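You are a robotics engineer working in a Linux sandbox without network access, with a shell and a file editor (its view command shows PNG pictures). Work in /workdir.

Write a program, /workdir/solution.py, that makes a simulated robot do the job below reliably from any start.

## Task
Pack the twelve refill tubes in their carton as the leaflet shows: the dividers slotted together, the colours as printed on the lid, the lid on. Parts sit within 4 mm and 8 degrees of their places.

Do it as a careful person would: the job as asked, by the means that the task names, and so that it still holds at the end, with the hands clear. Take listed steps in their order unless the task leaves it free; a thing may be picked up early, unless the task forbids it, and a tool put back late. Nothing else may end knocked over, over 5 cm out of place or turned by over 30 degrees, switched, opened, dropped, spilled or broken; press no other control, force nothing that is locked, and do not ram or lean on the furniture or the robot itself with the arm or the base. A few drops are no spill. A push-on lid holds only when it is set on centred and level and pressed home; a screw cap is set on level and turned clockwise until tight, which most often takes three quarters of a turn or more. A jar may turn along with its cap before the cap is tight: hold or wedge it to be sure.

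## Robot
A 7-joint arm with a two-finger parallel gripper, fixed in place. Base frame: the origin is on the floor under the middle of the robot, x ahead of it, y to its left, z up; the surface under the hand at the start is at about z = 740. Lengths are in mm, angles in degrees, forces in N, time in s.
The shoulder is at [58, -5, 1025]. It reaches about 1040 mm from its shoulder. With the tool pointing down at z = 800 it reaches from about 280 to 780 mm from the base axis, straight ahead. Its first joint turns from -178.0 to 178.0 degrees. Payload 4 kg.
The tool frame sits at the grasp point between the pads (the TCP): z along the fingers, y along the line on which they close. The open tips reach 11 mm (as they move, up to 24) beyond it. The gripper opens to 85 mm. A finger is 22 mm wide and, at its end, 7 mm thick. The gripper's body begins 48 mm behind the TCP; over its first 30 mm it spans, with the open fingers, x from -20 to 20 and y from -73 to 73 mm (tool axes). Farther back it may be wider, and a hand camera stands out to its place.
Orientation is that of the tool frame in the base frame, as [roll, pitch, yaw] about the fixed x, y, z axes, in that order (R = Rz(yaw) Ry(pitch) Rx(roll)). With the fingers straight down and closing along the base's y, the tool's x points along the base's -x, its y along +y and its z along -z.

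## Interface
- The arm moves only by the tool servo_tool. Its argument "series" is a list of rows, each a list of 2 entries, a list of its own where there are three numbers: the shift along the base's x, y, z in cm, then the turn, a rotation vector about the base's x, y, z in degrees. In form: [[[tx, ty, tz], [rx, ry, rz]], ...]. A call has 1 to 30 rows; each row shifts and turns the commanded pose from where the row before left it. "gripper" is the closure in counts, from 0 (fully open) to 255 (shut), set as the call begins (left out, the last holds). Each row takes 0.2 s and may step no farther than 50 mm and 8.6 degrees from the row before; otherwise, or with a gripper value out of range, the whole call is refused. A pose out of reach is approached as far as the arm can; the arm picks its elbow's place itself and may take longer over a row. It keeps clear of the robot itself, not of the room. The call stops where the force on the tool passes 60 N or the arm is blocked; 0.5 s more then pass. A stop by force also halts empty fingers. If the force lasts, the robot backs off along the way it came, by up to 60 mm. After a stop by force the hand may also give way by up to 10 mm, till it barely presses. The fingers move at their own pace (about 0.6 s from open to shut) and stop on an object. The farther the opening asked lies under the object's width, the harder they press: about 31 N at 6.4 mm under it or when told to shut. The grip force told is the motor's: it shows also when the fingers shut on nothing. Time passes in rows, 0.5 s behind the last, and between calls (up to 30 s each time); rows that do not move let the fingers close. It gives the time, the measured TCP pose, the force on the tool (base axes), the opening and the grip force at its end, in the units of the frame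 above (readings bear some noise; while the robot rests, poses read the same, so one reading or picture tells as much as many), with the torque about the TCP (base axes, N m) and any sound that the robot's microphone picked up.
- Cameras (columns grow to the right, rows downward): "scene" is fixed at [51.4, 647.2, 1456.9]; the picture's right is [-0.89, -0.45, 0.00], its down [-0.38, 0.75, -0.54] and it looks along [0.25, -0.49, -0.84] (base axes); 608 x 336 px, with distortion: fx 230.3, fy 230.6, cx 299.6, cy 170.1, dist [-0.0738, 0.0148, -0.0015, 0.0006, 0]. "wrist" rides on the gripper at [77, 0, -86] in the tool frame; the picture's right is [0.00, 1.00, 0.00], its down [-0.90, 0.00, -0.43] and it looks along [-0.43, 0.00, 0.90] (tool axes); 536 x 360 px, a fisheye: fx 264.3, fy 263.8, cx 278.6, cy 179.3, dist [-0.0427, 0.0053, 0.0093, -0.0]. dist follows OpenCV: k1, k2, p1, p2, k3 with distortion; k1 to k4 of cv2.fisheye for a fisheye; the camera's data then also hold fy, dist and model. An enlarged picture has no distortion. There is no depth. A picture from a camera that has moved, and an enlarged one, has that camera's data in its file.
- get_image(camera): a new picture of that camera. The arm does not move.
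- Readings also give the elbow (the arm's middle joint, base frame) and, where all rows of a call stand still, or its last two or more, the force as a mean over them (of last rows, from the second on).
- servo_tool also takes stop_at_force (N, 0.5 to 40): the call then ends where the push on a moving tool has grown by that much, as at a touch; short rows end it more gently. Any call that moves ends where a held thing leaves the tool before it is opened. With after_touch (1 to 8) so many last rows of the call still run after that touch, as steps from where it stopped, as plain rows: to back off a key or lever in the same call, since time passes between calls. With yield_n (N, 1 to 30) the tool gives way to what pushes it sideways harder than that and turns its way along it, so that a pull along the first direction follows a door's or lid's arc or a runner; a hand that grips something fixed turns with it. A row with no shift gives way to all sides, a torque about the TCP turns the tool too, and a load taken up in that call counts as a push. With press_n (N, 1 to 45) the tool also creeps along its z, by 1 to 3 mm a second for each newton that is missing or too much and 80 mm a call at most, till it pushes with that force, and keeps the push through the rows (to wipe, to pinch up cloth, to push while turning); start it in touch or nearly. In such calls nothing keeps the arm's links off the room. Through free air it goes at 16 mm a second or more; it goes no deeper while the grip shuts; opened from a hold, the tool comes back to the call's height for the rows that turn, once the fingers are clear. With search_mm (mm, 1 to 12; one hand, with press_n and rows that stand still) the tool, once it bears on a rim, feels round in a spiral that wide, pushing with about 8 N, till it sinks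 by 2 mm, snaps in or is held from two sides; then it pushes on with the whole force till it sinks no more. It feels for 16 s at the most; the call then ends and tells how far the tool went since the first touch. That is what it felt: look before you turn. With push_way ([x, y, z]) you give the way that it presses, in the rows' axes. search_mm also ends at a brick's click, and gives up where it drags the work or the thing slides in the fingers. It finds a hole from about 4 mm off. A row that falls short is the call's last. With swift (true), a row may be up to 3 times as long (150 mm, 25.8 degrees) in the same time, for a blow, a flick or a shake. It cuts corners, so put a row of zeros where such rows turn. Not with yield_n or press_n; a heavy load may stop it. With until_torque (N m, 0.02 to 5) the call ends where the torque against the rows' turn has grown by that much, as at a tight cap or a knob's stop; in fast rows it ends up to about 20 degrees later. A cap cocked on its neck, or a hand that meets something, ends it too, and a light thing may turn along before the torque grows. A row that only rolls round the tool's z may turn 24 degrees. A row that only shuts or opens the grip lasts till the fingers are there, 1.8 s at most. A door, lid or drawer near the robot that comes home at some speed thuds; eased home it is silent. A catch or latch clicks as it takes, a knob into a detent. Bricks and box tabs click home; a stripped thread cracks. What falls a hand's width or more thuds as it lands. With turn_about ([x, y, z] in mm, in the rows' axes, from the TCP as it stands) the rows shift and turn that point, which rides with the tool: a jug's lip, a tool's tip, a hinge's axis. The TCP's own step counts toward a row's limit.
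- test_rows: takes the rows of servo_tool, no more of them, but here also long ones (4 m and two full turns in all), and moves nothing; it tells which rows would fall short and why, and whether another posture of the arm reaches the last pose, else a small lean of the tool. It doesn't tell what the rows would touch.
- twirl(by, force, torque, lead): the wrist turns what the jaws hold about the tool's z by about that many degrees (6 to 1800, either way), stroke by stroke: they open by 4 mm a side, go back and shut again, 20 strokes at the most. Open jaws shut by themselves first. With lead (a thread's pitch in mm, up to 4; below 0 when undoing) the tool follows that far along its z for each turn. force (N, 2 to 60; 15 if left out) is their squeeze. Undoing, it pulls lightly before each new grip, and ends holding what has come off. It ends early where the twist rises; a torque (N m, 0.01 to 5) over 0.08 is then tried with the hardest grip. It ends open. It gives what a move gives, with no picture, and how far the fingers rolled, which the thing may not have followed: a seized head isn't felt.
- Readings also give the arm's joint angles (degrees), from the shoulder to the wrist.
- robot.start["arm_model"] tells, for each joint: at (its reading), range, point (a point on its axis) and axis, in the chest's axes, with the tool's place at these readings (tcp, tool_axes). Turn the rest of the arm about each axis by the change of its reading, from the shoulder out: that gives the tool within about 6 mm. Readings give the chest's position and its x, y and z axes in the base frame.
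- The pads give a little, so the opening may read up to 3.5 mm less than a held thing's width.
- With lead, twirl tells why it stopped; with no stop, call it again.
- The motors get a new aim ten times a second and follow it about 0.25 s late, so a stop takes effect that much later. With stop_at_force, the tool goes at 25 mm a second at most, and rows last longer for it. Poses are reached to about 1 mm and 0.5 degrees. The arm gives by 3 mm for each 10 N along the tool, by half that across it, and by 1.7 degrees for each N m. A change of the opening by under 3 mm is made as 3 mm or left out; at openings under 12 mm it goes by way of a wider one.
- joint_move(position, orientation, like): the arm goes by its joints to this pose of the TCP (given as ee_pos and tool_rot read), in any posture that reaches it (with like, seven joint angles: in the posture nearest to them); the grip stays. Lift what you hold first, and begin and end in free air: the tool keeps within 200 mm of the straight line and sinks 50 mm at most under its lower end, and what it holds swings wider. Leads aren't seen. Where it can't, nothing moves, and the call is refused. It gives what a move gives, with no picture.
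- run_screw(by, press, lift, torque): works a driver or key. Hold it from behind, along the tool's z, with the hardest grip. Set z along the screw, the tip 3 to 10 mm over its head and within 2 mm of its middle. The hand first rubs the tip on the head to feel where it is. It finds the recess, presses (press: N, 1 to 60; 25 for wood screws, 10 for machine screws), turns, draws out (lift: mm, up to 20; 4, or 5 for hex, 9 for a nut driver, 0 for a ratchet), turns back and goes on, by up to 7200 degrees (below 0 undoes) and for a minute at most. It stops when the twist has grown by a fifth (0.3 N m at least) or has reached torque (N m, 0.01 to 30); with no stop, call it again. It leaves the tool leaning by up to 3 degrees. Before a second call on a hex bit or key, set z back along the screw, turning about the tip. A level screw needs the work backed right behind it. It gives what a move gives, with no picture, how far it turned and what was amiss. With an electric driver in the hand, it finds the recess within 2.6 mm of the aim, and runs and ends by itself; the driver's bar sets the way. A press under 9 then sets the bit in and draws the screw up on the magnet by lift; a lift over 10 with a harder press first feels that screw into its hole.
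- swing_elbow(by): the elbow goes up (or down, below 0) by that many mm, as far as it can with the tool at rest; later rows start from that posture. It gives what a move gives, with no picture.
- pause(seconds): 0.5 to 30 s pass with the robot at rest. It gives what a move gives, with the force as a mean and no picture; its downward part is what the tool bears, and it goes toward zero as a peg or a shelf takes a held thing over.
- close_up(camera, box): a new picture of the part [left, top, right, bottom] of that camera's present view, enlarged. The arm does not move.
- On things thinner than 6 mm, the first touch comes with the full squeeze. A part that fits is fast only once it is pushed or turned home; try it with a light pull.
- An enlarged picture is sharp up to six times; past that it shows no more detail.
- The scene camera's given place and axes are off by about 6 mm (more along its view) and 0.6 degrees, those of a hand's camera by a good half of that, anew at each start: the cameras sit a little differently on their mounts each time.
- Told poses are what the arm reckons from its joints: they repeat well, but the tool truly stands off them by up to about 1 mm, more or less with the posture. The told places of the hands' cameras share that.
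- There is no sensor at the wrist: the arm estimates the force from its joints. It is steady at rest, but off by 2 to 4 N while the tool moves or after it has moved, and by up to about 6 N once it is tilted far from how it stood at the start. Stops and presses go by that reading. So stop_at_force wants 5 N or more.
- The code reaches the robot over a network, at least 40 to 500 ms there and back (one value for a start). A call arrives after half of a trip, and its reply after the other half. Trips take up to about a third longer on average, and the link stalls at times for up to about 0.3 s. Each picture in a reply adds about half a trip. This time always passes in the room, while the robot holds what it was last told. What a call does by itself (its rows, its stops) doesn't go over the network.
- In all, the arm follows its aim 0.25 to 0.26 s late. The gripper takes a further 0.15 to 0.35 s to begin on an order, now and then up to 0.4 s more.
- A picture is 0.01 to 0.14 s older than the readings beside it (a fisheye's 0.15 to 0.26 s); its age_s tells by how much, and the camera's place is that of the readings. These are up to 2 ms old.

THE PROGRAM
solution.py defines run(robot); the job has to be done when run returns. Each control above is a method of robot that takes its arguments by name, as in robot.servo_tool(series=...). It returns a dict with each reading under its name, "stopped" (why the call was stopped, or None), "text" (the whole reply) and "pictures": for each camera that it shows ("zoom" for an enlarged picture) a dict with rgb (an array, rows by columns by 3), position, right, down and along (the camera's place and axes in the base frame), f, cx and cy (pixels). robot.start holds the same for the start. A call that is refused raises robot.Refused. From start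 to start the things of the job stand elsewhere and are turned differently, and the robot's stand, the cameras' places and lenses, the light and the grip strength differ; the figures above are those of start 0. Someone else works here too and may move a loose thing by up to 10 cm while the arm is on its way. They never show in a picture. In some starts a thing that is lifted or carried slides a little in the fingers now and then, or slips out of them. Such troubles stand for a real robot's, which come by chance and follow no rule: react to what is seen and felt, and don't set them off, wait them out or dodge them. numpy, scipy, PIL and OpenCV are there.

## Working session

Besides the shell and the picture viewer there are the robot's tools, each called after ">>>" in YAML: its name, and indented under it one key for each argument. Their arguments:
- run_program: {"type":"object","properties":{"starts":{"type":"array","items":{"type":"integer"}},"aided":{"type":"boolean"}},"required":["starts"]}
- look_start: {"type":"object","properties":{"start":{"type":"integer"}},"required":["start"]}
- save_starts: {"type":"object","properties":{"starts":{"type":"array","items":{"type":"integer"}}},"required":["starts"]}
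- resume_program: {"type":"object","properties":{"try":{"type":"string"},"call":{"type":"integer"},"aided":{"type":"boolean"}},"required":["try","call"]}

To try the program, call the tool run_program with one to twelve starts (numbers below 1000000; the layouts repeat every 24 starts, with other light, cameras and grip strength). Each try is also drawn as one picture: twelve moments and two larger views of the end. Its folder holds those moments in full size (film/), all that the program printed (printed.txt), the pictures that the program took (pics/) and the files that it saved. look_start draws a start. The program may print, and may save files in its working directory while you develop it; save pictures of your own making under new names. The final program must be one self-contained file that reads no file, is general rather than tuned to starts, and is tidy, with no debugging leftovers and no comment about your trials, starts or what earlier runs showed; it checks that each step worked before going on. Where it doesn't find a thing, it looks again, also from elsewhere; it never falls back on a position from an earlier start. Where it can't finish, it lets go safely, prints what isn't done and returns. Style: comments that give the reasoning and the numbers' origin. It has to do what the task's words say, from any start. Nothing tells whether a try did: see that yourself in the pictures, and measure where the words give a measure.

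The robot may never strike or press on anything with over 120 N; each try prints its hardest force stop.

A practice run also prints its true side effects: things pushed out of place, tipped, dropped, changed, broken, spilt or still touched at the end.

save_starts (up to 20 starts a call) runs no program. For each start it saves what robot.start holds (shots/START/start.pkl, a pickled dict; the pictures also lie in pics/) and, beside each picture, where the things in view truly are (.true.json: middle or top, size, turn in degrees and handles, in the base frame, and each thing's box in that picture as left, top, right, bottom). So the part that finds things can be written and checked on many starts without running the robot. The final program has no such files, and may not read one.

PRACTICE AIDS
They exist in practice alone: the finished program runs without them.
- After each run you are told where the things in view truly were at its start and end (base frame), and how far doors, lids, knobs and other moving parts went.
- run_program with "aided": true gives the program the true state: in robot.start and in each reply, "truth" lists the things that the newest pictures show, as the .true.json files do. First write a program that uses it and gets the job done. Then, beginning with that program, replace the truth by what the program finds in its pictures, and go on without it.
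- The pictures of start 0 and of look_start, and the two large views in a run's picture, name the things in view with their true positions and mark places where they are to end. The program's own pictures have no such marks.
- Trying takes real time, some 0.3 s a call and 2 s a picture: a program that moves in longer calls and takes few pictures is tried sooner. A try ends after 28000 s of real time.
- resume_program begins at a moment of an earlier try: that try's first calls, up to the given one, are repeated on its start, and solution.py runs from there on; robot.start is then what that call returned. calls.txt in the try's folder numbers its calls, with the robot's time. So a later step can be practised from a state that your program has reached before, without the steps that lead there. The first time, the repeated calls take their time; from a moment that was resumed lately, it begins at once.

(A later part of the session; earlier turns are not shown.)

>>> run_program:
  starts: [300,301,302,303,304,305,306,307,308,309,310,311]
  aided: true

```text
start 300: the program ran to its end; ended at 1100 s after 429 calls; force stops 0; side effects: none; picture: runs/080_start300/film.png
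truly, at the start (base frame, mm): tube carton middle [437.0, 413.0, 775.0], turned -47.0 degrees; short divider middle [94.0, 551.0, 770.0], turned 34.0 degrees; short divider middle [112.0, 525.0, 770.0], turned 34.0 degrees; short divider middle [130.0, 498.0, 770.0], turned 34.0 degrees; short divider middle [148.0, 472.0, 770.0], turned 34.0 degrees; short divider middle [166.0, 445.0, 770.0], turned 34.0 degrees; long divider middle [185.0, 601.0, 770.0], turned -47.0 degrees; red refill tube middle [448.0, 561.0, 770.0], turned -65.0 degrees; blue refill tube middle [593.0, 261.0, 770.0], turned 108.0 degrees; yellow refill tube middle [236.0, 325.0, 770.0], turned -115.0 degrees; yellow refill tube middle [784.0, 88.0, 770.0], turned -166.0 degrees; red refill tube middle [621.0, 190.0, 770.0], turned 14.0 degrees; blue refill tube middle [539.0, 483.0, 770.0], turned 68.0 degrees; blue refill tube middle [370.0, 199.0, 770.0], turned -25.0 degrees; red refill tube middle [619.0, 400.0, 770.0], turned 35.0 degrees; yellow refill tube middle [274.0, 437.0, 770.0], turned 172.0 degrees
truly, at the end (base frame, mm): tube carton middle [437.0, 413.0, 775.0], turned -47.0 degrees; short divider middle [94.0, 551.0, 770.0], turned 34.0 degrees; short divider middle [112.0, 525.0, 770.0], turned 34.0 degrees; short divider middle [130.0, 498.0, 770.0], turned 34.0 degrees; short divider middle [148.0, 472.0, 770.0], turned 34.0 degrees; short divider middle [166.0, 445.0, 770.0], turned 34.0 degrees; long divider middle [185.0, 601.0, 770.0], turned -47.0 degrees; red refill tube middle [448.0, 561.0, 770.0], turned -65.0 degrees; blue refill tube middle [593.0, 261.0, 770.0], turned 108.0 degrees; yellow refill tube middle [236.0, 325.0, 770.0], turned -115.0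 degrees; yellow refill tube middle [784.0, 88.0, 770.0], turned -166.0 degrees; red refill tube middle [900.0, 35.0, 755.0], turned 12.0 degrees; blue refill tube middle [539.0, 483.0, 770.0], turned 68.0 degrees; blue refill tube middle [370.0, 199.0, 770.0], turned -25.0 degrees; red refill tube middle [619.0, 400.0, 770.0], turned 35.0 degrees; yellow refill tube middle [274.0, 437.0, 770.0], turned 172.0 degrees
Again: the red tube could not be taken where it lay | Again: the red tube could not be taken where it lay | Again: the red tube could not be taken where it lay | Again: the red tube could not be taken where it lay | Again: the red tube could not be taken where it lay | Again: the red tube could not be taken where it lay | Again: the red tube could not be taken where it lay | Again: the red tube could not be taken where it lay | Again: the red tube could not be taken where it lay | Again: the red tube could not be taken where it lay | Again: the red tube could not be taken where it lay | Again: the red tube could not be taken where it lay | Again: the red tube could not be taken where it lay | Again: the red tube could not be taken where it lay | Again: the red tube could not be taken where it lay | Again: the red tube could not be taken where it lay | Again: the red tube could not be taken where it lay | Again: the red tube could not be taken where it lay | Stopped (Impasse): LIMIT

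start 301: the program ran to its end; ended at 1009 s after 425 calls; force stops 0; side effects: none; picture: runs/080_start301/film.png
truly, at the start (base frame, mm): tube carton middle [346.0, 582.0, 775.0], turned -54.0 degrees; short divider middle [-80.0, 689.0, 770.0], turned 42.0 degrees; short divider middle [-59.0, 665.0, 770.0], turned 42.0 degrees; short divider middle [-37.0, 641.0, 770.0], turned 42.0 degrees; short divider middle [-16.0, 617.0, 770.0], turned 42.0 degrees; short divider middle [5.0, 593.0, 770.0], turned 42.0 degrees; long divider middle [85.0, 656.0, 770.0], turned -34.0 degrees; red refill tube middle [363.0, 388.0, 770.0], turned -134.0 degrees; blue refill tube middle [389.0, 323.0, 770.0], turned -52.0 degrees; yellow refill tube middle [691.0, 411.0, 770.0], turned -17.0 degrees; yellow refill tube middle [533.0, 130.0, 770.0], turned -84.0 degrees; red refill tube middle [588.0, 404.0, 770.0], turned 161.0 degrees; blue refill tube middle [478.0, 424.0, 770.0], turned 93.0 degrees; blue refill tube middle [651.0, 289.0, 770.0], turned 32.0 degrees; red refill tube middle [247.0, 341.0, 770.0], turned -151.0 degrees; yellow refill tube middle [467.0, 212.0, 770.0], turned 130.0 degrees
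truly, at the end (base frame, mm): tube carton middle [346.0, 582.0, 775.0], turned -54.0 degrees; short divider middle [-80.0, 689.0, 770.0], turned 42.0 degrees; short divider middle [-59.0, 665.0, 770.0], turned 42.0 degrees; short divider middle [-37.0, 641.0, 770.0], turned 42.0 degrees; short divider middle [-16.0, 617.0, 770.0], turned 42.0 degrees; short divider middle [5.0, 593.0, 770.0], turned 42.0 degrees; long divider middle [85.0, 656.0, 770.0], turned -34.0 degrees; red refill tube middle [363.0, 388.0, 770.0], turned -134.0 degrees; blue refill tube middle [389.0, 323.0, 770.0], turned -52.0 degrees; yellow refill tube middle [392.0, 480.0, 773.0], turned 49.0 degrees; yellow refill tube middle [919.0, 337.0, 756.0], turned 2.0 degrees; red refill tube middle [588.0, 404.0, 770.0], turned 161.0 degrees; blue refill tube middle [478.0, 424.0, 770.0], turned 93.0 degrees; blue refill tube middle [651.0, 289.0, 770.0], turned 32.0 degrees; red refill tube middle [247.0, 341.0, 770.0], turned -151.0 degrees; yellow refill tube middle [467.0, 212.0, 770.0], turned 130.0 degrees
RECOVERED yellow tube 721 77 | Again: the yellow tube could not be taken where it lay | Again: the yellow tube could not be taken where it lay | Again: the yellow tube could not be taken where it lay | Again: the yellow tube could not be taken where it lay | Again: the yellow tube could not be taken where it lay | Again: the yellow tube could not be taken where it lay | Again: the yellow tube could not be taken where it lay | Again: the yellow tube could not be taken where it lay | Again: the yellow tube could not be taken where it lay | Again: the yellow tube could not be taken where it lay | Again: the yellow tube could not be taken where it lay | Stopped (Impasse): LIMIT

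start 302: the program ran to its end; ended at 387 s after 185 calls; force stops 0; side effects: none; picture: runs/080_start302/film.png
truly, at the start (base frame, mm): tube carton middle [722.0, 186.0, 775.0], turned -91.0 degrees; short divider middle [487.0, 587.0, 770.0], turned 3.0 degrees; short divider middle [489.0, 555.0, 770.0], turned 3.0 degrees; short divider middle [491.0, 523.0, 770.0], turned 3.0 degrees; short divider middle [492.0, 491.0, 770.0], turned 3.0 degrees; short divider middle [494.0, 459.0, 770.0], turned 3.0 degrees; long divider middle [586.0, 448.0, 770.0], turned -90.0 degrees; red refill tube middle [578.0, -54.0, 770.0], turned 88.0 degrees; blue refill tube middle [706.0, -193.0, 770.0], turned 60.0 degrees; yellow refill tube middle [591.0, 117.0, 770.0], turned 24.0 degrees; yellow refill tube middle [669.0, 12.0, 770.0], turned -81.0 degrees; red refill tube middle [444.0, 45.0, 770.0], turned 86.0 degrees; blue refill tube middle [570.0, -315.0, 770.0], turned 133.0 degrees; blue refill tube middle [502.0, -131.0, 770.0], turned 98.0 degrees; red refill tube middle [590.0, 23.0, 770.0], turned -179.0 degrees; yellow refill tube middle [632.0, -241.0, 770.0], turned -31.0 degrees
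truly, at the end (base frame, mm): tube carton middle [721.0, 186.0, 775.0], turned -91.0 degrees; short divider middle [487.0, 587.0, 770.0], turned 3.0 degrees; short divider middle [489.0, 555.0, 770.0], turned 3.0 degrees; short divider middle [491.0, 523.0, 770.0], turned 3.0 degrees; short divider middle [492.0, 491.0, 770.0], turned 3.0 degrees; short divider middle [494.0, 459.0, 770.0], turned 3.0 degrees; long divider middle [586.0, 448.0, 770.0], turned -90.0 degrees; red refill tube middle [578.0, -54.0, 770.0], turned 88.0 degrees; blue refill tube middle [744.0, 163.0, 773.0], turned 131.0 degrees; yellow refill tube middle [701.0, 297.0, 773.0], turned 12.0 degrees; yellow refill tube middle [669.0, 12.0, 770.0], turned -81.0 degrees; red refill tube middle [444.0, 45.0, 770.0], turned 86.0 degrees; blue refill tube middle [570.0, -315.0, 770.0], turned 133.0 degrees; blue refill tube middle [696.0, 78.0, 773.0], turned 88.0 degrees; red refill tube middle [590.0, 23.0, 770.0], turned -179.0 degrees; yellow refill tube middle [632.0, -241.0, 770.0], turned -31.0 degrees
RECOVERED blue tube 766 27 | RECOVERED yellow tube 789 46 | RECOVERED blue tube 817 46

start 303: the program ran to its end; ended at 1082 s after 429 calls; force stops 0; side effects: none; picture: runs/080_start303/film.png
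truly, at the start (base frame, mm): tube carton middle [335.0, 505.0, 775.0], turned -42.0 degrees; short divider middle [17.0, 572.0, 770.0], turned 54.0 degrees; short divider middle [43.0, 553.0, 770.0], turned 54.0 degrees; short divider middle [69.0, 534.0, 770.0], turned 54.0 degrees; short divider middle [95.0, 516.0, 770.0], turned 54.0 degrees; short divider middle [121.0, 497.0, 770.0], turned 54.0 degrees; long divider middle [53.0, 698.0, 770.0], turned -51.0 degrees; red refill tube middle [516.0, 379.0, 770.0], turned -107.0 degrees; blue refill tube middle [506.0, 189.0, 770.0], turned -67.0 degrees; yellow refill tube middle [653.0, 143.0, 770.0], turned 50.0 degrees; yellow refill tube middle [488.0, 323.0, 770.0], turned 125.0 degrees; red refill tube middle [265.0, 417.0, 770.0], turned -11.0 degrees; blue refill tube middle [243.0, 303.0, 770.0], turned 138.0 degrees; blue refill tube middle [496.0, 485.0, 770.0], turned -11.0 degrees; red refill tube middle [640.0, 309.0, 770.0], turned 20.0 degrees; yellow refill tube middle [383.0, 306.0, 770.0], turned -160.0 degrees
truly, at the end (base frame, mm): tube carton middle [335.0, 505.0, 775.0], turned -42.0 degrees; short divider middle [17.0, 572.0, 770.0], turned 54.0 degrees; short divider middle [43.0, 553.0, 770.0], turned 54.0 degrees; short divider middle [69.0, 534.0, 770.0], turned 54.0 degrees; short divider middle [95.0, 516.0, 770.0], turned 54.0 degrees; short divider middle [121.0, 497.0, 770.0], turned 54.0 degrees; long divider middle [53.0, 698.0, 770.0], turned -51.0 degrees; red refill tube middle [516.0, 379.0, 770.0], turned -107.0 degrees; blue refill tube middle [506.0, 189.0, 770.0], turned -67.0 degrees; yellow refill tube middle [653.0, 143.0, 770.0], turned 50.0 degrees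; yellow refill tube middle [488.0, 323.0, 770.0], turned 125.0 degrees; red refill tube middle [265.0, 417.0, 770.0], turned -11.0 degrees; blue refill tube middle [243.0, 303.0, 770.0], turned 138.0 degrees; blue refill tube middle [496.0, 485.0, 770.0], turned -11.0 degrees; red refill tube middle [640.0, 309.0, 770.0], turned 20.0 degrees; yellow refill tube middle [383.0, 306.0, 770.0], turned -160.0 degrees
Again: the red tube could not be taken where it lay | Again: the red tube could not be taken where it lay | Again: the red tube could not be taken where it lay | Again: the red tube could not be taken where it lay | Again: the red tube could not be taken where it lay | Again: the red tube could not be taken where it lay | Again: the red tube could not be taken where it lay | Again: the red tube could not be taken where it lay | Again: the red tube could not be taken where it lay | Again: the red tube could not be taken where it lay | Again: the red tube could not be taken where it lay | Again: the red tube could not be taken where it lay | Again: the red tube could not be taken where it lay | Again: the red tube could not be taken where it lay | Again: the red tube could not be taken where it lay | Again: the red tube could not be taken where it lay | Again: the red tube could not be taken where it lay | Stopped (Impasse): LIMIT

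start 304: the program ran to its end; ended at 1041 s after 424 calls; force stops 0; side effects: none; picture: runs/080_start304/film.png
truly, at the start (base frame, mm): tube carton middle [375.0, 480.0, 775.0], turned -46.0 degrees; short divider middle [54.0, 593.0, 770.0], turned 42.0 degrees; short divider middle [75.0, 569.0, 770.0], turned 42.0 degrees; short divider middle [97.0, 545.0, 770.0], turned 42.0 degrees; short divider middle [118.0, 521.0, 770.0], turned 42.0 degrees; short divider middle [139.0, 497.0, 770.0], turned 42.0 degrees; long divider middle [131.0, 652.0, 770.0], turned -42.0 degrees; red refill tube middle [645.0, 237.0, 770.0], turned -66.0 degrees; blue refill tube middle [782.0, 315.0, 770.0], turned -132.0 degrees; yellow refill tube middle [578.0, 406.0, 770.0], turned -174.0 degrees; yellow refill tube middle [329.0, 315.0, 770.0], turned 90.0 degrees; red refill tube middle [562.0, 15.0, 770.0], turned -152.0 degrees; blue refill tube middle [514.0, 491.0, 770.0], turned -52.0 degrees; blue refill tube middle [286.0, 366.0, 770.0], turned 101.0 degrees; red refill tube middle [697.0, 206.0, 770.0], turned 142.0 degrees; yellow refill tube middle [560.0, 166.0, 770.0], turned -125.0 degrees
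truly, at the end (base frame, mm): tube carton middle [375.0, 480.0, 775.0], turned -46.0 degrees; short divider middle [54.0, 593.0, 770.0], turned 42.0 degrees; short divider middle [75.0, 569.0, 770.0], turned 42.0 degrees; short divider middle [97.0, 545.0, 770.0], turned 42.0 degrees; short divider middle [118.0, 521.0, 770.0], turned 42.0 degrees; short divider middle [139.0, 497.0, 770.0], turned 42.0 degrees; long divider middle [131.0, 652.0, 770.0], turned -42.0 degrees; red refill tube middle [645.0, 237.0, 770.0], turned -66.0 degrees; blue refill tube middle [770.0, 311.0, 770.0], turned -134.0 degrees; yellow refill tube middle [578.0, 406.0, 770.0], turned -174.0 degrees; yellow refill tube middle [329.0, 315.0, 770.0], turned 90.0 degrees; red refill tube middle [437.0, 386.0, 773.0], turned -89.0 degrees; blue refill tube middle [514.0, 491.0, 770.0], turned -52.0 degrees; blue refill tube middle [286.0, 366.0, 770.0], turned 101.0 degrees; red refill tube middle [697.0, 206.0, 770.0], turned 142.0 degrees; yellow refill tube middle [282.0, 544.0, 773.0], turned -8.0 degrees
RECOVERED red tube 745 44 | RECOVERED yellow tube 711 74 | Again: the blue tube could not be taken where it lay | Again: the blue tube could not be taken where it lay | Again: the blue tube could not be taken where it lay | Again: the blue tube could not be taken where it lay | Again: the blue tube could not be taken where it lay | Again: the blue tube could not be taken where it lay | Again: the blue tube could not be taken where it lay | Again: the blue tube could not be taken where it lay | Again: the blue tube could not be taken where it lay | Again: the blue tube could not be taken where it lay | Stopped (Impasse): LIMIT

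start 305: the program ran to its end; ended at 938 s after 425 calls; force stops 0; side effects: none; picture: runs/080_start305/film.png
truly, at the start (base frame, mm): tube carton middle [393.0, 527.0, 775.0], turned 49.0 degrees; short divider middle [81.0, 633.0, 770.0], turned 45.0 degrees; short divider middle [103.0, 610.0, 770.0], turned 45.0 degrees; short divider middle [126.0, 587.0, 770.0], turned 45.0 degrees; short divider middle [148.0, 565.0, 770.0], turned 45.0 degrees; short divider middle [171.0, 542.0, 770.0], turned 45.0 degrees; long divider middle [171.0, 684.0, 770.0], turned -45.0 degrees; red refill tube middle [564.0, 515.0, 770.0], turned 135.0 degrees; blue refill tube middle [501.0, 414.0, 770.0], turned 130.0 degrees; yellow refill tube middle [566.0, 375.0, 770.0], turned 31.0 degrees; yellow refill tube middle [496.0, 188.0, 770.0], turned -34.0 degrees; red refill tube middle [546.0, 288.0, 770.0], turned 29.0 degrees; blue refill tube middle [396.0, 261.0, 770.0], turned 172.0 degrees; blue refill tube middle [655.0, 227.0, 770.0], turned 19.0 degrees; red refill tube middle [437.0, 216.0, 770.0], turned 1.0 degrees; yellow refill tube middle [320.0, 346.0, 770.0], turned -12.0 degrees
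truly, at the end (base frame, mm): tube carton middle [393.0, 527.0, 775.0], turned 49.0 degrees; short divider middle [81.0, 633.0, 770.0], turned 45.0 degrees; short divider middle [103.0, 610.0, 770.0], turned 45.0 degrees; short divider middle [126.0, 587.0, 770.0], turned 45.0 degrees; short divider middle [148.0, 565.0, 770.0], turned 45.0 degrees; short divider middle [171.0, 542.0, 770.0], turned 45.0 degrees; long divider middle [171.0, 684.0, 770.0], turned -45.0 degrees; red refill tube middle [305.0, 459.0, 773.0], turned -104.0 degrees; blue refill tube middle [501.0, 414.0, 770.0], turned 130.0 degrees; yellow refill tube middle [566.0, 375.0, 770.0], turned 31.0 degrees; yellow refill tube middle [496.0, 188.0, 770.0], turned -34.0 degrees; red refill tube middle [546.0, 288.0, 770.0], turned 29.0 degrees; blue refill tube middle [885.0, 164.0, 756.0], turned -16.0 degrees; blue refill tube middle [655.0, 227.0, 770.0], turned 19.0 degrees; red refill tube middle [437.0, 216.0, 770.0], turned 1.0 degrees; yellow refill tube middle [320.0, 346.0, 770.0], turned -12.0 degrees
RECOVERED red tube 774 51 | Again: the blue tube could not be taken where it lay | Again: the blue tube could not be taken where it lay | Again: the blue tube could not be taken where it lay | Again: the blue tube could not be taken where it lay | Again: the blue tube could not be taken where it lay | Again: the blue tube could not be taken where it lay | Again: the blue tube could not be taken where it lay | Again: the blue tube could not be taken where it lay | Again: the blue tube could not be taken where it lay | Again: the blue tube could not be taken where it lay | Again: the blue tube could not be taken where it lay | Stopped (Impasse): LIMIT

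start 306: the program ran to its end; ended at 993 s after 429 calls; force stops 0; side effects: none; picture: runs/080_start306/film.png
truly, at the start (base frame, mm): tube carton middle [469.0, 325.0, 775.0], turned 129.0 degrees; short divider middle [11.0, 567.0, 770.0], turned 64.0 degrees; short divider middle [40.0, 553.0, 770.0], turned 64.0 degrees; short divider middle [68.0, 539.0, 770.0], turned 64.0 degrees; short divider middle [97.0, 525.0, 770.0], turned 64.0 degrees; short divider middle [126.0, 511.0, 770.0], turned 64.0 degrees; long divider middle [226.0, 541.0, 770.0], turned -53.0 degrees; red refill tube middle [573.0, 122.0, 770.0], turned -100.0 degrees; blue refill tube middle [609.0, 422.0, 770.0], turned -118.0 degrees; yellow refill tube middle [690.0, 273.0, 770.0], turned -16.0 degrees; yellow refill tube middle [434.0, 134.0, 770.0], turned 134.0 degrees; red refill tube middle [644.0, 366.0, 770.0], turned 82.0 degrees; blue refill tube middle [326.0, 301.0, 770.0], turned -45.0 degrees; blue refill tube middle [624.0, -8.0, 770.0], turned 168.0 degrees; red refill tube middle [685.0, 113.0, 770.0], turned 78.0 degrees; yellow refill tube middle [755.0, 243.0, 770.0], turned -153.0 degrees
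truly, at the end (base frame, mm): tube carton middle [469.0, 325.0, 775.0], turned 129.0 degrees; short divider middle [11.0, 567.0, 770.0], turned 64.0 degrees; short divider middle [40.0, 553.0, 770.0], turned 64.0 degrees; short divider middle [68.0, 539.0, 770.0], turned 64.0 degrees; short divider middle [97.0, 525.0, 770.0], turned 64.0 degrees; short divider middle [126.0, 511.0, 770.0], turned 64.0 degrees; long divider middle [226.0, 541.0, 770.0], turned -53.0 degrees; red refill tube middle [573.0, 122.0, 770.0], turned -100.0 degrees; blue refill tube middle [609.0, 422.0, 770.0], turned -118.0 degrees; yellow refill tube middle [690.0, 273.0, 770.0], turned -16.0 degrees; yellow refill tube middle [330.0, 920.0, 755.0], turned -112.0 degrees; red refill tube middle [644.0, 366.0, 770.0], turned 82.0 degrees; blue refill tube middle [326.0, 301.0, 770.0], turned -45.0 degrees; blue refill tube middle [522.0, 225.0, 773.0], turned -80.0 degrees; red refill tube middle [685.0, 113.0, 770.0], turned 78.0 degrees; yellow refill tube middle [755.0, 243.0, 770.0], turned -153.0 degrees
harness the blue tube was not where it had been seen | RECOVERED blue tube 806 15 | Again: the yellow tube could not be taken where it lay | Again: the yellow tube could not be taken where it lay | Again: the yellow tube could not be taken where it lay | Again: the yellow tube could not be taken where it lay | Again: the yellow tube could not be taken where it lay | Again: the yellow tube could not be taken where it lay | Again: the yellow tube could not be taken where it lay | Again: the yellow tube could not be taken where it lay | Again: the yellow tube could not be taken where it lay | Again: the yellow tube could not be taken where it lay | Again: the yellow tube could not be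 taken where it lay | Again: the yellow tube could not be taken where it lay | Again: the yellow tube could not be taken where it lay | Again: the yellow tube could not be taken where it lay | Again: the yellow tube could not be taken where it lay | Stopped (Impasse): LIMIT

start 307: the program ran to its end; ended at 364 s after 168 calls; force stops 0; side effects: none; picture: runs/080_start307/film.png
truly, at the start (base frame, mm): tube carton middle [354.0, 400.0, 775.0], turned -43.0 degrees; short divider middle [6.0, 496.0, 770.0], turned 68.0 degrees; short divider middle [36.0, 484.0, 770.0], turned 68.0 degrees; short divider middle [65.0, 472.0, 770.0], turned 68.0 degrees; short divider middle [95.0, 460.0, 770.0], turned 68.0 degrees; short divider middle [125.0, 448.0, 770.0], turned 68.0 degrees; long divider middle [88.0, 616.0, 770.0], turned -45.0 degrees; red refill tube middle [313.0, 281.0, 770.0], turned -36.0 degrees; blue refill tube middle [518.0, 265.0, 770.0], turned 82.0 degrees; yellow refill tube middle [544.0, 197.0, 770.0], turned 156.0 degrees; yellow refill tube middle [496.0, 86.0, 770.0], turned -178.0 degrees; red refill tube middle [322.0, 137.0, 770.0], turned -159.0 degrees; blue refill tube middle [246.0, 353.0, 770.0], turned 79.0 degrees; blue refill tube middle [434.0, 183.0, 770.0], turned -150.0 degrees; red refill tube middle [426.0, 73.0, 770.0], turned -32.0 degrees; yellow refill tube middle [737.0, 173.0, 770.0], turned -40.0 degrees
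truly, at the end (base frame, mm): tube carton middle [354.0, 400.0, 775.0], turned -43.0 degrees; short divider middle [6.0, 496.0, 770.0], turned 68.0 degrees; short divider middle [36.0, 484.0, 770.0], turned 68.0 degrees; short divider middle [65.0, 472.0, 770.0], turned 68.0 degrees; short divider middle [95.0, 460.0, 770.0], turned 68.0 degrees; short divider middle [125.0, 448.0, 770.0], turned 68.0 degrees; long divider middle [88.0, 616.0, 770.0], turned -45.0 degrees; red refill tube middle [420.0, 308.0, 773.0], turned 78.0 degrees; blue refill tube middle [518.0, 265.0, 770.0], turned 82.0 degrees; yellow refill tube middle [260.0, 460.0, 773.0], turned -90.0 degrees; yellow refill tube middle [496.0, 86.0, 770.0], turned -178.0 degrees; red refill tube middle [386.0, 400.0, 773.0], turned -58.0 degrees; blue refill tube middle [246.0, 353.0, 770.0], turned 79.0 degrees; blue refill tube middle [434.0, 183.0, 770.0], turned -150.0 degrees; red refill tube middle [426.0, 73.0, 770.0], turned -32.0 degrees; yellow refill tube middle [737.0, 173.0, 770.0], turned -40.0 degrees
harness the red tube was not between the fingers | RECOVERED red tube 801 17 | RECOVERED yellow tube 827 45 | RECOVERED red tube 754 47

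start 308: the program ran to its end; ended at 593 s after 265 calls; force stops 0; side effects: none; picture: runs/080_start308/film.png
truly, at the start (base frame, mm): tube carton middle [240.0, 388.0, 775.0], turned -126.0 degrees; short divider middle [40.0, 524.0, 770.0], turned 40.0 degrees; short divider middle [60.0, 500.0, 770.0], turned 40.0 degrees; short divider middle [81.0, 475.0, 770.0], turned 40.0 degrees; short divider middle [102.0, 451.0, 770.0], turned 40.0 degrees; short divider middle [122.0, 426.0, 770.0], turned 40.0 degrees; long divider middle [111.0, 594.0, 770.0], turned -50.0 degrees; red refill tube middle [376.0, 219.0, 770.0], turned 116.0 degrees; blue refill tube middle [452.0, 72.0, 770.0], turned 170.0 degrees; yellow refill tube middle [546.0, 261.0, 770.0], turned 90.0 degrees; yellow refill tube middle [429.0, 257.0, 770.0], turned -148.0 degrees; red refill tube middle [520.0, 343.0, 770.0], turned 32.0 degrees; blue refill tube middle [456.0, 474.0, 770.0], turned -164.0 degrees; blue refill tube middle [432.0, 143.0, 770.0], turned -85.0 degrees; red refill tube middle [575.0, 149.0, 770.0], turned -17.0 degrees; yellow refill tube middle [311.0, 297.0, 770.0], turned 82.0 degrees
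truly, at the end (base frame, mm): tube carton middle [240.0, 388.0, 775.0], turned -126.0 degrees; short divider middle [40.0, 524.0, 770.0], turned 40.0 degrees; short divider middle [60.0, 500.0, 770.0], turned 40.0 degrees; short divider middle [81.0, 475.0, 770.0], turned 40.0 degrees; short divider middle [102.0, 451.0, 770.0], turned 40.0 degrees; short divider middle [122.0, 426.0, 770.0], turned 40.0 degrees; long divider middle [111.0, 594.0, 770.0], turned -50.0 degrees; red refill tube middle [376.0, 219.0, 770.0], turned 116.0 degrees; blue refill tube middle [452.0, 72.0, 770.0], turned 170.0 degrees; yellow refill tube middle [546.0, 261.0, 770.0], turned 90.0 degrees; yellow refill tube middle [429.0, 257.0, 770.0], turned -148.0 degrees; red refill tube middle [520.0, 343.0, 770.0], turned 32.0 degrees; blue refill tube middle [159.0, 312.0, 773.0], turned -153.0 degrees; blue refill tube middle [245.0, 357.0, 773.0], turned 169.0 degrees; red refill tube middle [575.0, 149.0, 770.0], turned -17.0 degrees; yellow refill tube middle [311.0, 297.0, 770.0], turned 82.0 degrees
RECOVERED blue tube 744 50 | Again: the yellow tube could not be taken where it lay | RECOVERED yellow tube 736 76 | Again: the blue tube was not between the fingers | RECOVERED blue tube 696 69

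start 309: the program ran to its end; ended at 690 s after 270 calls; force stops 0; side effects: none; picture: runs/080_start309/film.png
truly, at the start (base frame, mm): tube carton middle [342.0, 472.0, 775.0], turned 94.0 degrees; short divider middle [17.0, 640.0, 770.0], turned 53.0 degrees; short divider middle [42.0, 621.0, 770.0], turned 53.0 degrees; short divider middle [68.0, 602.0, 770.0], turned 53.0 degrees; short divider middle [93.0, 582.0, 770.0], turned 53.0 degrees; short divider middle [119.0, 563.0, 770.0], turned 53.0 degrees; long divider middle [99.0, 750.0, 770.0], turned -58.0 degrees; red refill tube middle [441.0, 282.0, 770.0], turned 69.0 degrees; blue refill tube middle [605.0, 262.0, 770.0], turned 92.0 degrees; yellow refill tube middle [612.0, 396.0, 770.0], turned -163.0 degrees; yellow refill tube middle [434.0, 177.0, 770.0], turned -19.0 degrees; red refill tube middle [549.0, 60.0, 770.0], turned -3.0 degrees; blue refill tube middle [640.0, 339.0, 770.0], turned 29.0 degrees; blue refill tube middle [651.0, 519.0, 770.0], turned 32.0 degrees; red refill tube middle [684.0, 144.0, 770.0], turned 85.0 degrees; yellow refill tube middle [210.0, 359.0, 770.0], turned -179.0 degrees
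truly, at the end (base frame, mm): tube carton middle [341.0, 472.0, 775.0], turned 94.0 degrees; short divider middle [17.0, 640.0, 770.0], turned 53.0 degrees; short divider middle [42.0, 621.0, 770.0], turned 53.0 degrees; short divider middle [68.0, 602.0, 770.0], turned 53.0 degrees; short divider middle [93.0, 582.0, 770.0], turned 53.0 degrees; short divider middle [119.0, 563.0, 770.0], turned 53.0 degrees; long divider middle [99.0, 750.0, 770.0], turned -58.0 degrees; red refill tube middle [326.0, 361.0, 773.0], turned -167.0 degrees; blue refill tube middle [605.0, 262.0, 770.0], turned 92.0 degrees; yellow refill tube middle [612.0, 396.0, 770.0], turned -163.0 degrees; yellow refill tube middle [312.0, 581.0, 773.0], turned 5.0 degrees; red refill tube middle [549.0, 60.0, 770.0], turned -3.0 degrees; blue refill tube middle [366.0, 452.0, 773.0], turned 35.0 degrees; blue refill tube middle [651.0, 519.0, 770.0], turned 32.0 degrees; red refill tube middle [684.0, 144.0, 770.0], turned 85.0 degrees; yellow refill tube middle [210.0, 359.0, 770.0], turned -179.0 degrees
RECOVERED red tube 750 75 | RECOVERED yellow tube 741 26 | Again: the blue tube could not be taken where it lay | RECOVERED blue tube 820 103

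start 310: the program ran to its end; ended at 1003 s after 424 calls; force stops 0; side effects: none; picture: runs/080_start310/film.png
truly, at the start (base frame, mm): tube carton middle [525.0, 465.0, 775.0], turned 128.0 degrees; short divider middle [90.0, 618.0, 770.0], turned 58.0 degrees; short divider middle [117.0, 601.0, 770.0], turned 58.0 degrees; short divider middle [144.0, 584.0, 770.0], turned 58.0 degrees; short divider middle [171.0, 567.0, 770.0], turned 58.0 degrees; short divider middle [198.0, 550.0, 770.0], turned 58.0 degrees; long divider middle [271.0, 617.0, 770.0], turned -42.0 degrees; red refill tube middle [421.0, 612.0, 770.0], turned -143.0 degrees; blue refill tube middle [656.0, 324.0, 770.0], turned -34.0 degrees; yellow refill tube middle [285.0, 501.0, 770.0], turned -68.0 degrees; yellow refill tube middle [726.0, 142.0, 770.0], turned 87.0 degrees; red refill tube middle [440.0, 263.0, 770.0], turned 35.0 degrees; blue refill tube middle [704.0, 217.0, 770.0], turned -104.0 degrees; blue refill tube middle [624.0, 173.0, 770.0], turned 157.0 degrees; red refill tube middle [691.0, 27.0, 770.0], turned 103.0 degrees; yellow refill tube middle [354.0, 421.0, 770.0], turned 41.0 degrees
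truly, at the end (base frame, mm): tube carton middle [525.0, 465.0, 775.0], turned 128.0 degrees; short divider middle [90.0, 618.0, 770.0], turned 58.0 degrees; short divider middle [117.0, 601.0, 770.0], turned 58.0 degrees; short divider middle [144.0, 584.0, 770.0], turned 58.0 degrees; short divider middle [171.0, 567.0, 770.0], turned 58.0 degrees; short divider middle [198.0, 550.0, 770.0], turned 58.0 degrees; long divider middle [271.0, 617.0, 770.0], turned -42.0 degrees; red refill tube middle [421.0, 612.0, 770.0], turned -143.0 degrees; blue refill tube middle [492.0, 733.0, 756.0], turned -96.0 degrees; yellow refill tube middle [285.0, 501.0, 770.0], turned -68.0 degrees; yellow refill tube middle [726.0, 142.0, 770.0], turned 87.0 degrees; red refill tube middle [576.0, 365.0, 773.0], turned -80.0 degrees; blue refill tube middle [704.0, 217.0, 770.0], turned -104.0 degrees; blue refill tube middle [624.0, 173.0, 770.0], turned 157.0 degrees; red refill tube middle [691.0, 27.0, 770.0], turned 103.0 degrees; yellow refill tube middle [354.0, 421.0, 770.0], turned 41.0 degrees
RECOVERED red tube 806 44 | Again: the blue tube could not be taken where it lay | Again: the blue tube could not be taken where it lay | Again: the blue tube could not be taken where it lay | Again: the blue tube could not be taken where it lay | Again: the blue tube could not be taken where it lay | Again: the blue tube could not be taken where it lay | Again: the blue tube could not be taken where it lay | Again: the blue tube could not be taken where it lay | Again: the blue tube could not be taken where it lay | Again: the blue tube could not be taken where it lay | Again: the blue tube could not be taken where it lay | Again: the blue tube could not be taken where it lay | Again: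 the blue tube could not be taken where it lay | Again: the blue tube could not be taken where it lay | Stopped (Impasse): LIMIT

start 311: the program ran to its end; ended at 1051 s after 423 calls; force stops 0; side effects: none; picture: runs/080_start311/film.png
truly, at the start (base frame, mm): tube carton middle [460.0, -511.0, 775.0], turned 177.0 degrees; short divider middle [764.0, -343.0, 770.0], turned -99.0 degrees; short divider middle [732.0, -338.0, 770.0], turned -99.0 degrees; short divider middle [701.0, -333.0, 770.0], turned -99.0 degrees; short divider middle [669.0, -329.0, 770.0], turned -99.0 degrees; short divider middle [637.0, -324.0, 770.0], turned -99.0 degrees; long divider middle [759.0, -443.0, 770.0], turned 177.0 degrees; red refill tube middle [35.0, -308.0, 770.0], turned 4.0 degrees; blue refill tube middle [43.0, -496.0, 770.0], turned 25.0 degrees; yellow refill tube middle [384.0, -403.0, 770.0], turned 143.0 degrees; yellow refill tube middle [173.0, -564.0, 770.0], turned 4.0 degrees; red refill tube middle [175.0, -492.0, 770.0], turned -179.0 degrees; blue refill tube middle [215.0, -376.0, 770.0], turned -77.0 degrees; blue refill tube middle [280.0, -454.0, 770.0], turned -63.0 degrees; red refill tube middle [115.0, -410.0, 770.0], turned 66.0 degrees; yellow refill tube middle [554.0, -294.0, 770.0], turned -33.0 degrees
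truly, at the end (base frame, mm): tube carton middle [460.0, -511.0, 775.0], turned 177.0 degrees; short divider middle [764.0, -343.0, 770.0], turned -99.0 degrees; short divider middle [732.0, -338.0, 770.0], turned -99.0 degrees; short divider middle [701.0, -333.0, 770.0], turned -99.0 degrees; short divider middle [669.0, -329.0, 770.0], turned -99.0 degrees; short divider middle [637.0, -324.0, 770.0], turned -99.0 degrees; long divider middle [759.0, -443.0, 770.0], turned 177.0 degrees; red refill tube middle [35.0, -308.0, 770.0], turned 4.0 degrees; blue refill tube middle [43.0, -496.0, 770.0], turned 25.0 degrees; yellow refill tube middle [384.0, -403.0, 770.0], turned 143.0 degrees; yellow refill tube middle [153.0, -851.0, 755.0], turned 122.0 degrees; red refill tube middle [175.0, -492.0, 770.0], turned -179.0 degrees; blue refill tube middle [215.0, -376.0, 770.0], turned -77.0 degrees; blue refill tube middle [280.0, -454.0, 770.0], turned -63.0 degrees; red refill tube middle [115.0, -410.0, 770.0], turned 66.0 degrees; yellow refill tube middle [554.0, -294.0, 770.0], turned -33.0 degrees
harness the yellow tube was not where it had been seen | RECOVERED yellow tube 701 23 | Again: the yellow tube could not be taken where it lay | Again: the yellow tube could not be taken where it lay | Again: the yellow tube could not be taken where it lay | Again: the yellow tube could not be taken where it lay | Again: the yellow tube could not be taken where it lay | Again: the yellow tube could not be taken where it lay | Again: the yellow tube could not be taken where it lay | Again: the yellow tube could not be taken where it lay | Again: the yellow tube could not be taken where it lay | Again: the yellow tube could not be taken where it lay | Again: the yellow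 tube could not be taken where it lay | Again: the yellow tube could not be taken where it lay | Again: the yellow tube could not be taken where it lay | Again: the yellow tube could not be taken where it lay | Stopped (Impasse): LIMIT
```

```bash
cd /workdir; for s in 300 301 303 304 305 306 310 311; do echo "== $s"; awk '/^DROP/{buf=""} {buf=buf"\n"$0} END{print buf}' runs/080_start$s/log.txt | grep "^DROP\|^fallen\|^SLIDE\|^shove" | sed 's/array//; s/  */ /g' | cut -c1-190 | head -7; done
```

```text
== 300
DROP red tube P[[846.6 45.3 773.8]|[ 38.4 29.2 -100.2]] 787.9
fallen P[[909.6 36.1 756.6]|[ 45.5 94.2 -84.6]] [53 37 40] [53 56 42] 0.83
SLIDE red tube [-29.99 0.8 0. ] [-29.99 0.8 0. ] P[[897.4 35.5 799.6]|[-172.3 2.3 -46.1]] (([ 2.07, -29.93, 0. ]), -1.5215951048214056)
fallen P[[909.2 36. 756.8]|[ 66. 69.1 -63.6]] [54 35 40] [54 54 42] 0.78
shove P[[909.2 36. 756.8]|[ 65.3 71.8 -65.3]] inf
SLIDE red tube [-29.99 0.79 0. ] [-29.99 0.79 0. ] P[[897.1 35.5 799.6]|[-172.3 2.3 -46.1]] (([ 2.06, -29.93, 0. ]), -1.5155603638906923)
fallen P[[909.8 36.1 756.2]|[ 73. 61.1 -50.3]] [53 37 40] [53 55 42] 0.79
== 301
DROP yellow tube P[[758.4 292.4 774.6]|[-41.4 27. 108. ]] 757.1
fallen P[[771.8 308.9 756.6]|[-87.1 59.7 82.7]] [51 35 42] [54 54 42] 0.79
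SLIDE yellow tube [-28.08 -10.56 0. ] [-28.08 -10.56 0. ] P[[764.2 305.6 800.3]|[-170.2 -31. -29.7]] (([ 0.99, -19.98, 0. ]), 20.61965881627898)
fallen P[[770.9 309.1 756.8]|[-87. 58.8 81.6]] [52 35 41] [54 54 42] 0.80
shove P[[770.9 309.1 757.6]|[-84.2 58.3 84.2]] inf
SLIDE yellow tube [-28.08 -10.57 0. ] [-28.08 -10.57 0. ] P[[763.3 305.8 800.3]|[-170.1 -31. -29.7]] (([ 1. , -19.98, 0. ]), 20.62409661710171)
fallen P[[792.4 317.5 756.5]|[-87.1 52.4 76. ]] [50 36 40] [53 55 42] 0.82
== 303
DROP red tube P[[689.6 478.5 773.8]|[ 23. 37.6 -60. ]] 790.5
fallen P[[767.1 536.2 758.7]|[ 46.5 77.9 -17.6]] [30 36 20] [30 36 21] 0.84
SLIDE red tube [-25.26 -16.18 0. ] [-25.26 -16.18 0. ] P[[757.4 528.8 797.8]|[-133.1 72.8 -16.6]] (([29.91, 2.37, 0. ]), -57.363562863560084)
fallen P[[766.4 537. 758.1]|[ 36. 85.2 -31.6]] [31 37 24] [32 37 25] 0.87
shove P[[766.4 537. 756.8]|[ 33.8 85.3 -33.8]] inf
SLIDE red tube [-25.27 -16.16 0. ] [-25.27 -16.16 0. ] P[[756.7 529.6 797.9]|[-133.1 72.9 -16.6]] (([29.9 , 2.42, 0. ]), -57.40088049551353)
fallen P[[757.3 534.1 759.1]|[ 33. 88.4 -36. ]] [36 35 27] [37 35 28] 0.88
== 304
DROP blue tube P[[746.4 370.5 773.3]|[ 27.3 35.8 -71.1]] 780.1
fallen P[[838.3 389.6 756.3]|[ 33.3 91.5 -72.3]] [53 35 39] [54 54 41] 0.90
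SLIDE blue tube [-28.87 8.17 0. ] [-28.87 8.17 0. ] P[[827.4 384.2 799. ]|[-162.7 -42.4 -44.1]] (([ -1.36, -29.97, 0. ]), 29.191543873024624)
fallen P[[845.2 399.2 758.6]|[ 59.7 60.3 -43.7]] [45 42 40] [54 54 42] 0.82
SLIDE blue tube [-30. 0.45 0. ] [-30. 0.45 0. ] P[[834.3 393.7 799. ]|[-162.6 -42.3 -44. ]] (([ -1.15, -29.98, 0. ]), 29.135189686585104)
fallen P[[859.6 409.8 755.6]|[ 11. 103.7 -80.8]] [45 29 33] [47 32 35] 0.80
SLIDE blue tube [-26.12 -14.75 0. ] [-26.12 -14.75 0. ] P[[846. 402.1 799. ]|[-155.2 -19.7 -52.7]] (([ 10.35, -38.64, 0. ]), 14.452649660888856)
== 305
DROP blue tube P[[787.5 201.6 773.9]|[-28. -35.5 -72.8]] 754.9
fallen P[[837. 218. 756.7]|[-70.8 70.1 74.8]] [52 35 36] [55 53 42] 0.87
SLIDE blue tube [-28.29 -9.99 0. ] [-28.29 -9.99 0. ] P[[829. 215.8 799.7]|[-172.7 -29.6 -30.7]] (([ -1.31, -19.96, 0. ]), 19.44104915314651)
fallen P[[840.3 215.6 756.5]|[-69.7 71.7 74.6]] [53 35 39] [54 54 42] 0.85
shove P[[840.3 215.6 756.9]|[-67.1 -70.7 -67.1]] inf
SLIDE blue tube [-28.29 -9.97 0. ] [-28.29 -9.97 0. ] P[[832.3 213.4 799.7]|[-172.8 -29.6 -30.8]] (([ -1.39, -19.95, 0. ]), 19.417474371140884)
fallen P[[842.5 212.8 759. ]|[-83. 42.8 44.5]] [40 34 38] [54 54 42] 0.89
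== 306
DROP yellow tube P[[299.7 776.5 774. ]|[ 60.5 6.4 -157.5]] 812.7
fallen P[[285.3 792.4 756.9]|[ 114.8 -8.1 -120.6]] [46 54 42] [55 54 42] 0.75
SLIDE yellow tube [29.65 4.59 0. ] [29.65 4.59 0. ] P[[283.1 784.4 799.8]|[-136.8 -93.6 -22.5]] (([ 1.86, -19.91, 0. ]), 68.79541871319441)
fallen P[[294.2 821.1 756.7]|[-122.9 -13.4 129.2]] [38 53 42] [55 53 42] 0.78
SLIDE yellow tube [ 18.81 -23.37 0. ] [ 18.81 -23.37 0. ] P[[290.9 809.4 799.9]|[-130.1 -89.1 -32.5]] (([ 2.74, -29.87, 0. ]), 68.83564972863519)
fallen P[[298.4 829.1 757.1]|[-118.8 -15.2 127.1]] [40 54 41] [55 54 42] 0.79
SLIDE yellow tube [ 12.14 -27.44 0. ] [ 12.14 -27.44 0. ] P[[295. 817.4 799.8]|[-130.1 -89.2 -32.6]] (([ 2.66, -29.88, 0. ]), 68.85994986572531)
== 310
DROP blue tube P[[467.1 657. 773.2]|[ 17.8 39.4 -46.3]] 772.9
fallen P[[499.8 656.6 756.1]|[ 23. 89.4 -30.5]] [52 35 42] [54 54 42] 0.83
SLIDE blue tube [-27.81 11.25 0. ] [-27.81 11.25 0. ] P[[495.2 649.7 799. ]|[-150.5 -75. -25.8]] (([ 1.12, -19.97, 0. ]), 52.9785784500735)
fallen P[[495.7 679.9 756.1]|[43.7 79.3 -2.1]] [54 35 41] [55 53 42] 0.84
SLIDE blue tube [-27.59 -11.79 0. ] [-27.59 -11.79 0. ] P[[491.2 672.9 799. ]|[-150.2 -75.1 -25.4]] (([ 1.47, -19.95, 0. ]), 53.131613316218676)
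fallen P[[493. 687.9 755.9]|[ 27.2 88. -14.4]] [53 35 42] [55 53 42] 0.81
SLIDE blue tube [-23.61 -18.51 0. ] [-23.61 -18.51 0. ] P[[488.5 680.9 799. ]|[-150.1 -75. -25.3]] (([ 1.64, -19.93, 0. ]), 53.10475218941482)
== 311
DROP yellow tube P[[ 84. -721. 773.1]|[ 2.5 -42. 6.4]] 721.4
fallen P[[ 87.8 -793.8 756. ]|[ 119.3 15.8 -118.2]] [53 33 42] [53 56 42] 0.81
SLIDE yellow tube [ 1.72 29.95 0. ] [ 1.72 29.95 0. ] P[[ 87.5 -785.5 799. ]|[ 113.5 -120.3 21.9]] (([ 1.84, -19.91, 0. ]), -93.29298803364804)
fallen P[[ 93.9 -805.2 756.3]|[ 118.2 23.1 -118.1]] [52 18 42] [53 55 42] 0.79
SLIDE yellow tube [ 1.74 29.95 0. ] [ 1.74 29.95 0. ] P[[ 93.5 -796.9 799. ]|[ 113.6 -120.4 22. ]] (([ 2. , -19.9, 0. ]), -93.33047829582972)
fallen P[[ 101.3 -813.9 755.4]|[ 115.2 16. -111.6]] [52 18 42] [54 54 42] 0.78
SLIDE yellow tube [ 1.74 29.95 0. ] [ 1.74 29.95 0. ] P[[ 100.9 -805.6 799. ]|[ 113.6 -120.4 22.2]] (([ 2.17, -19.88, 0. ]), -93.33040698800963)
```

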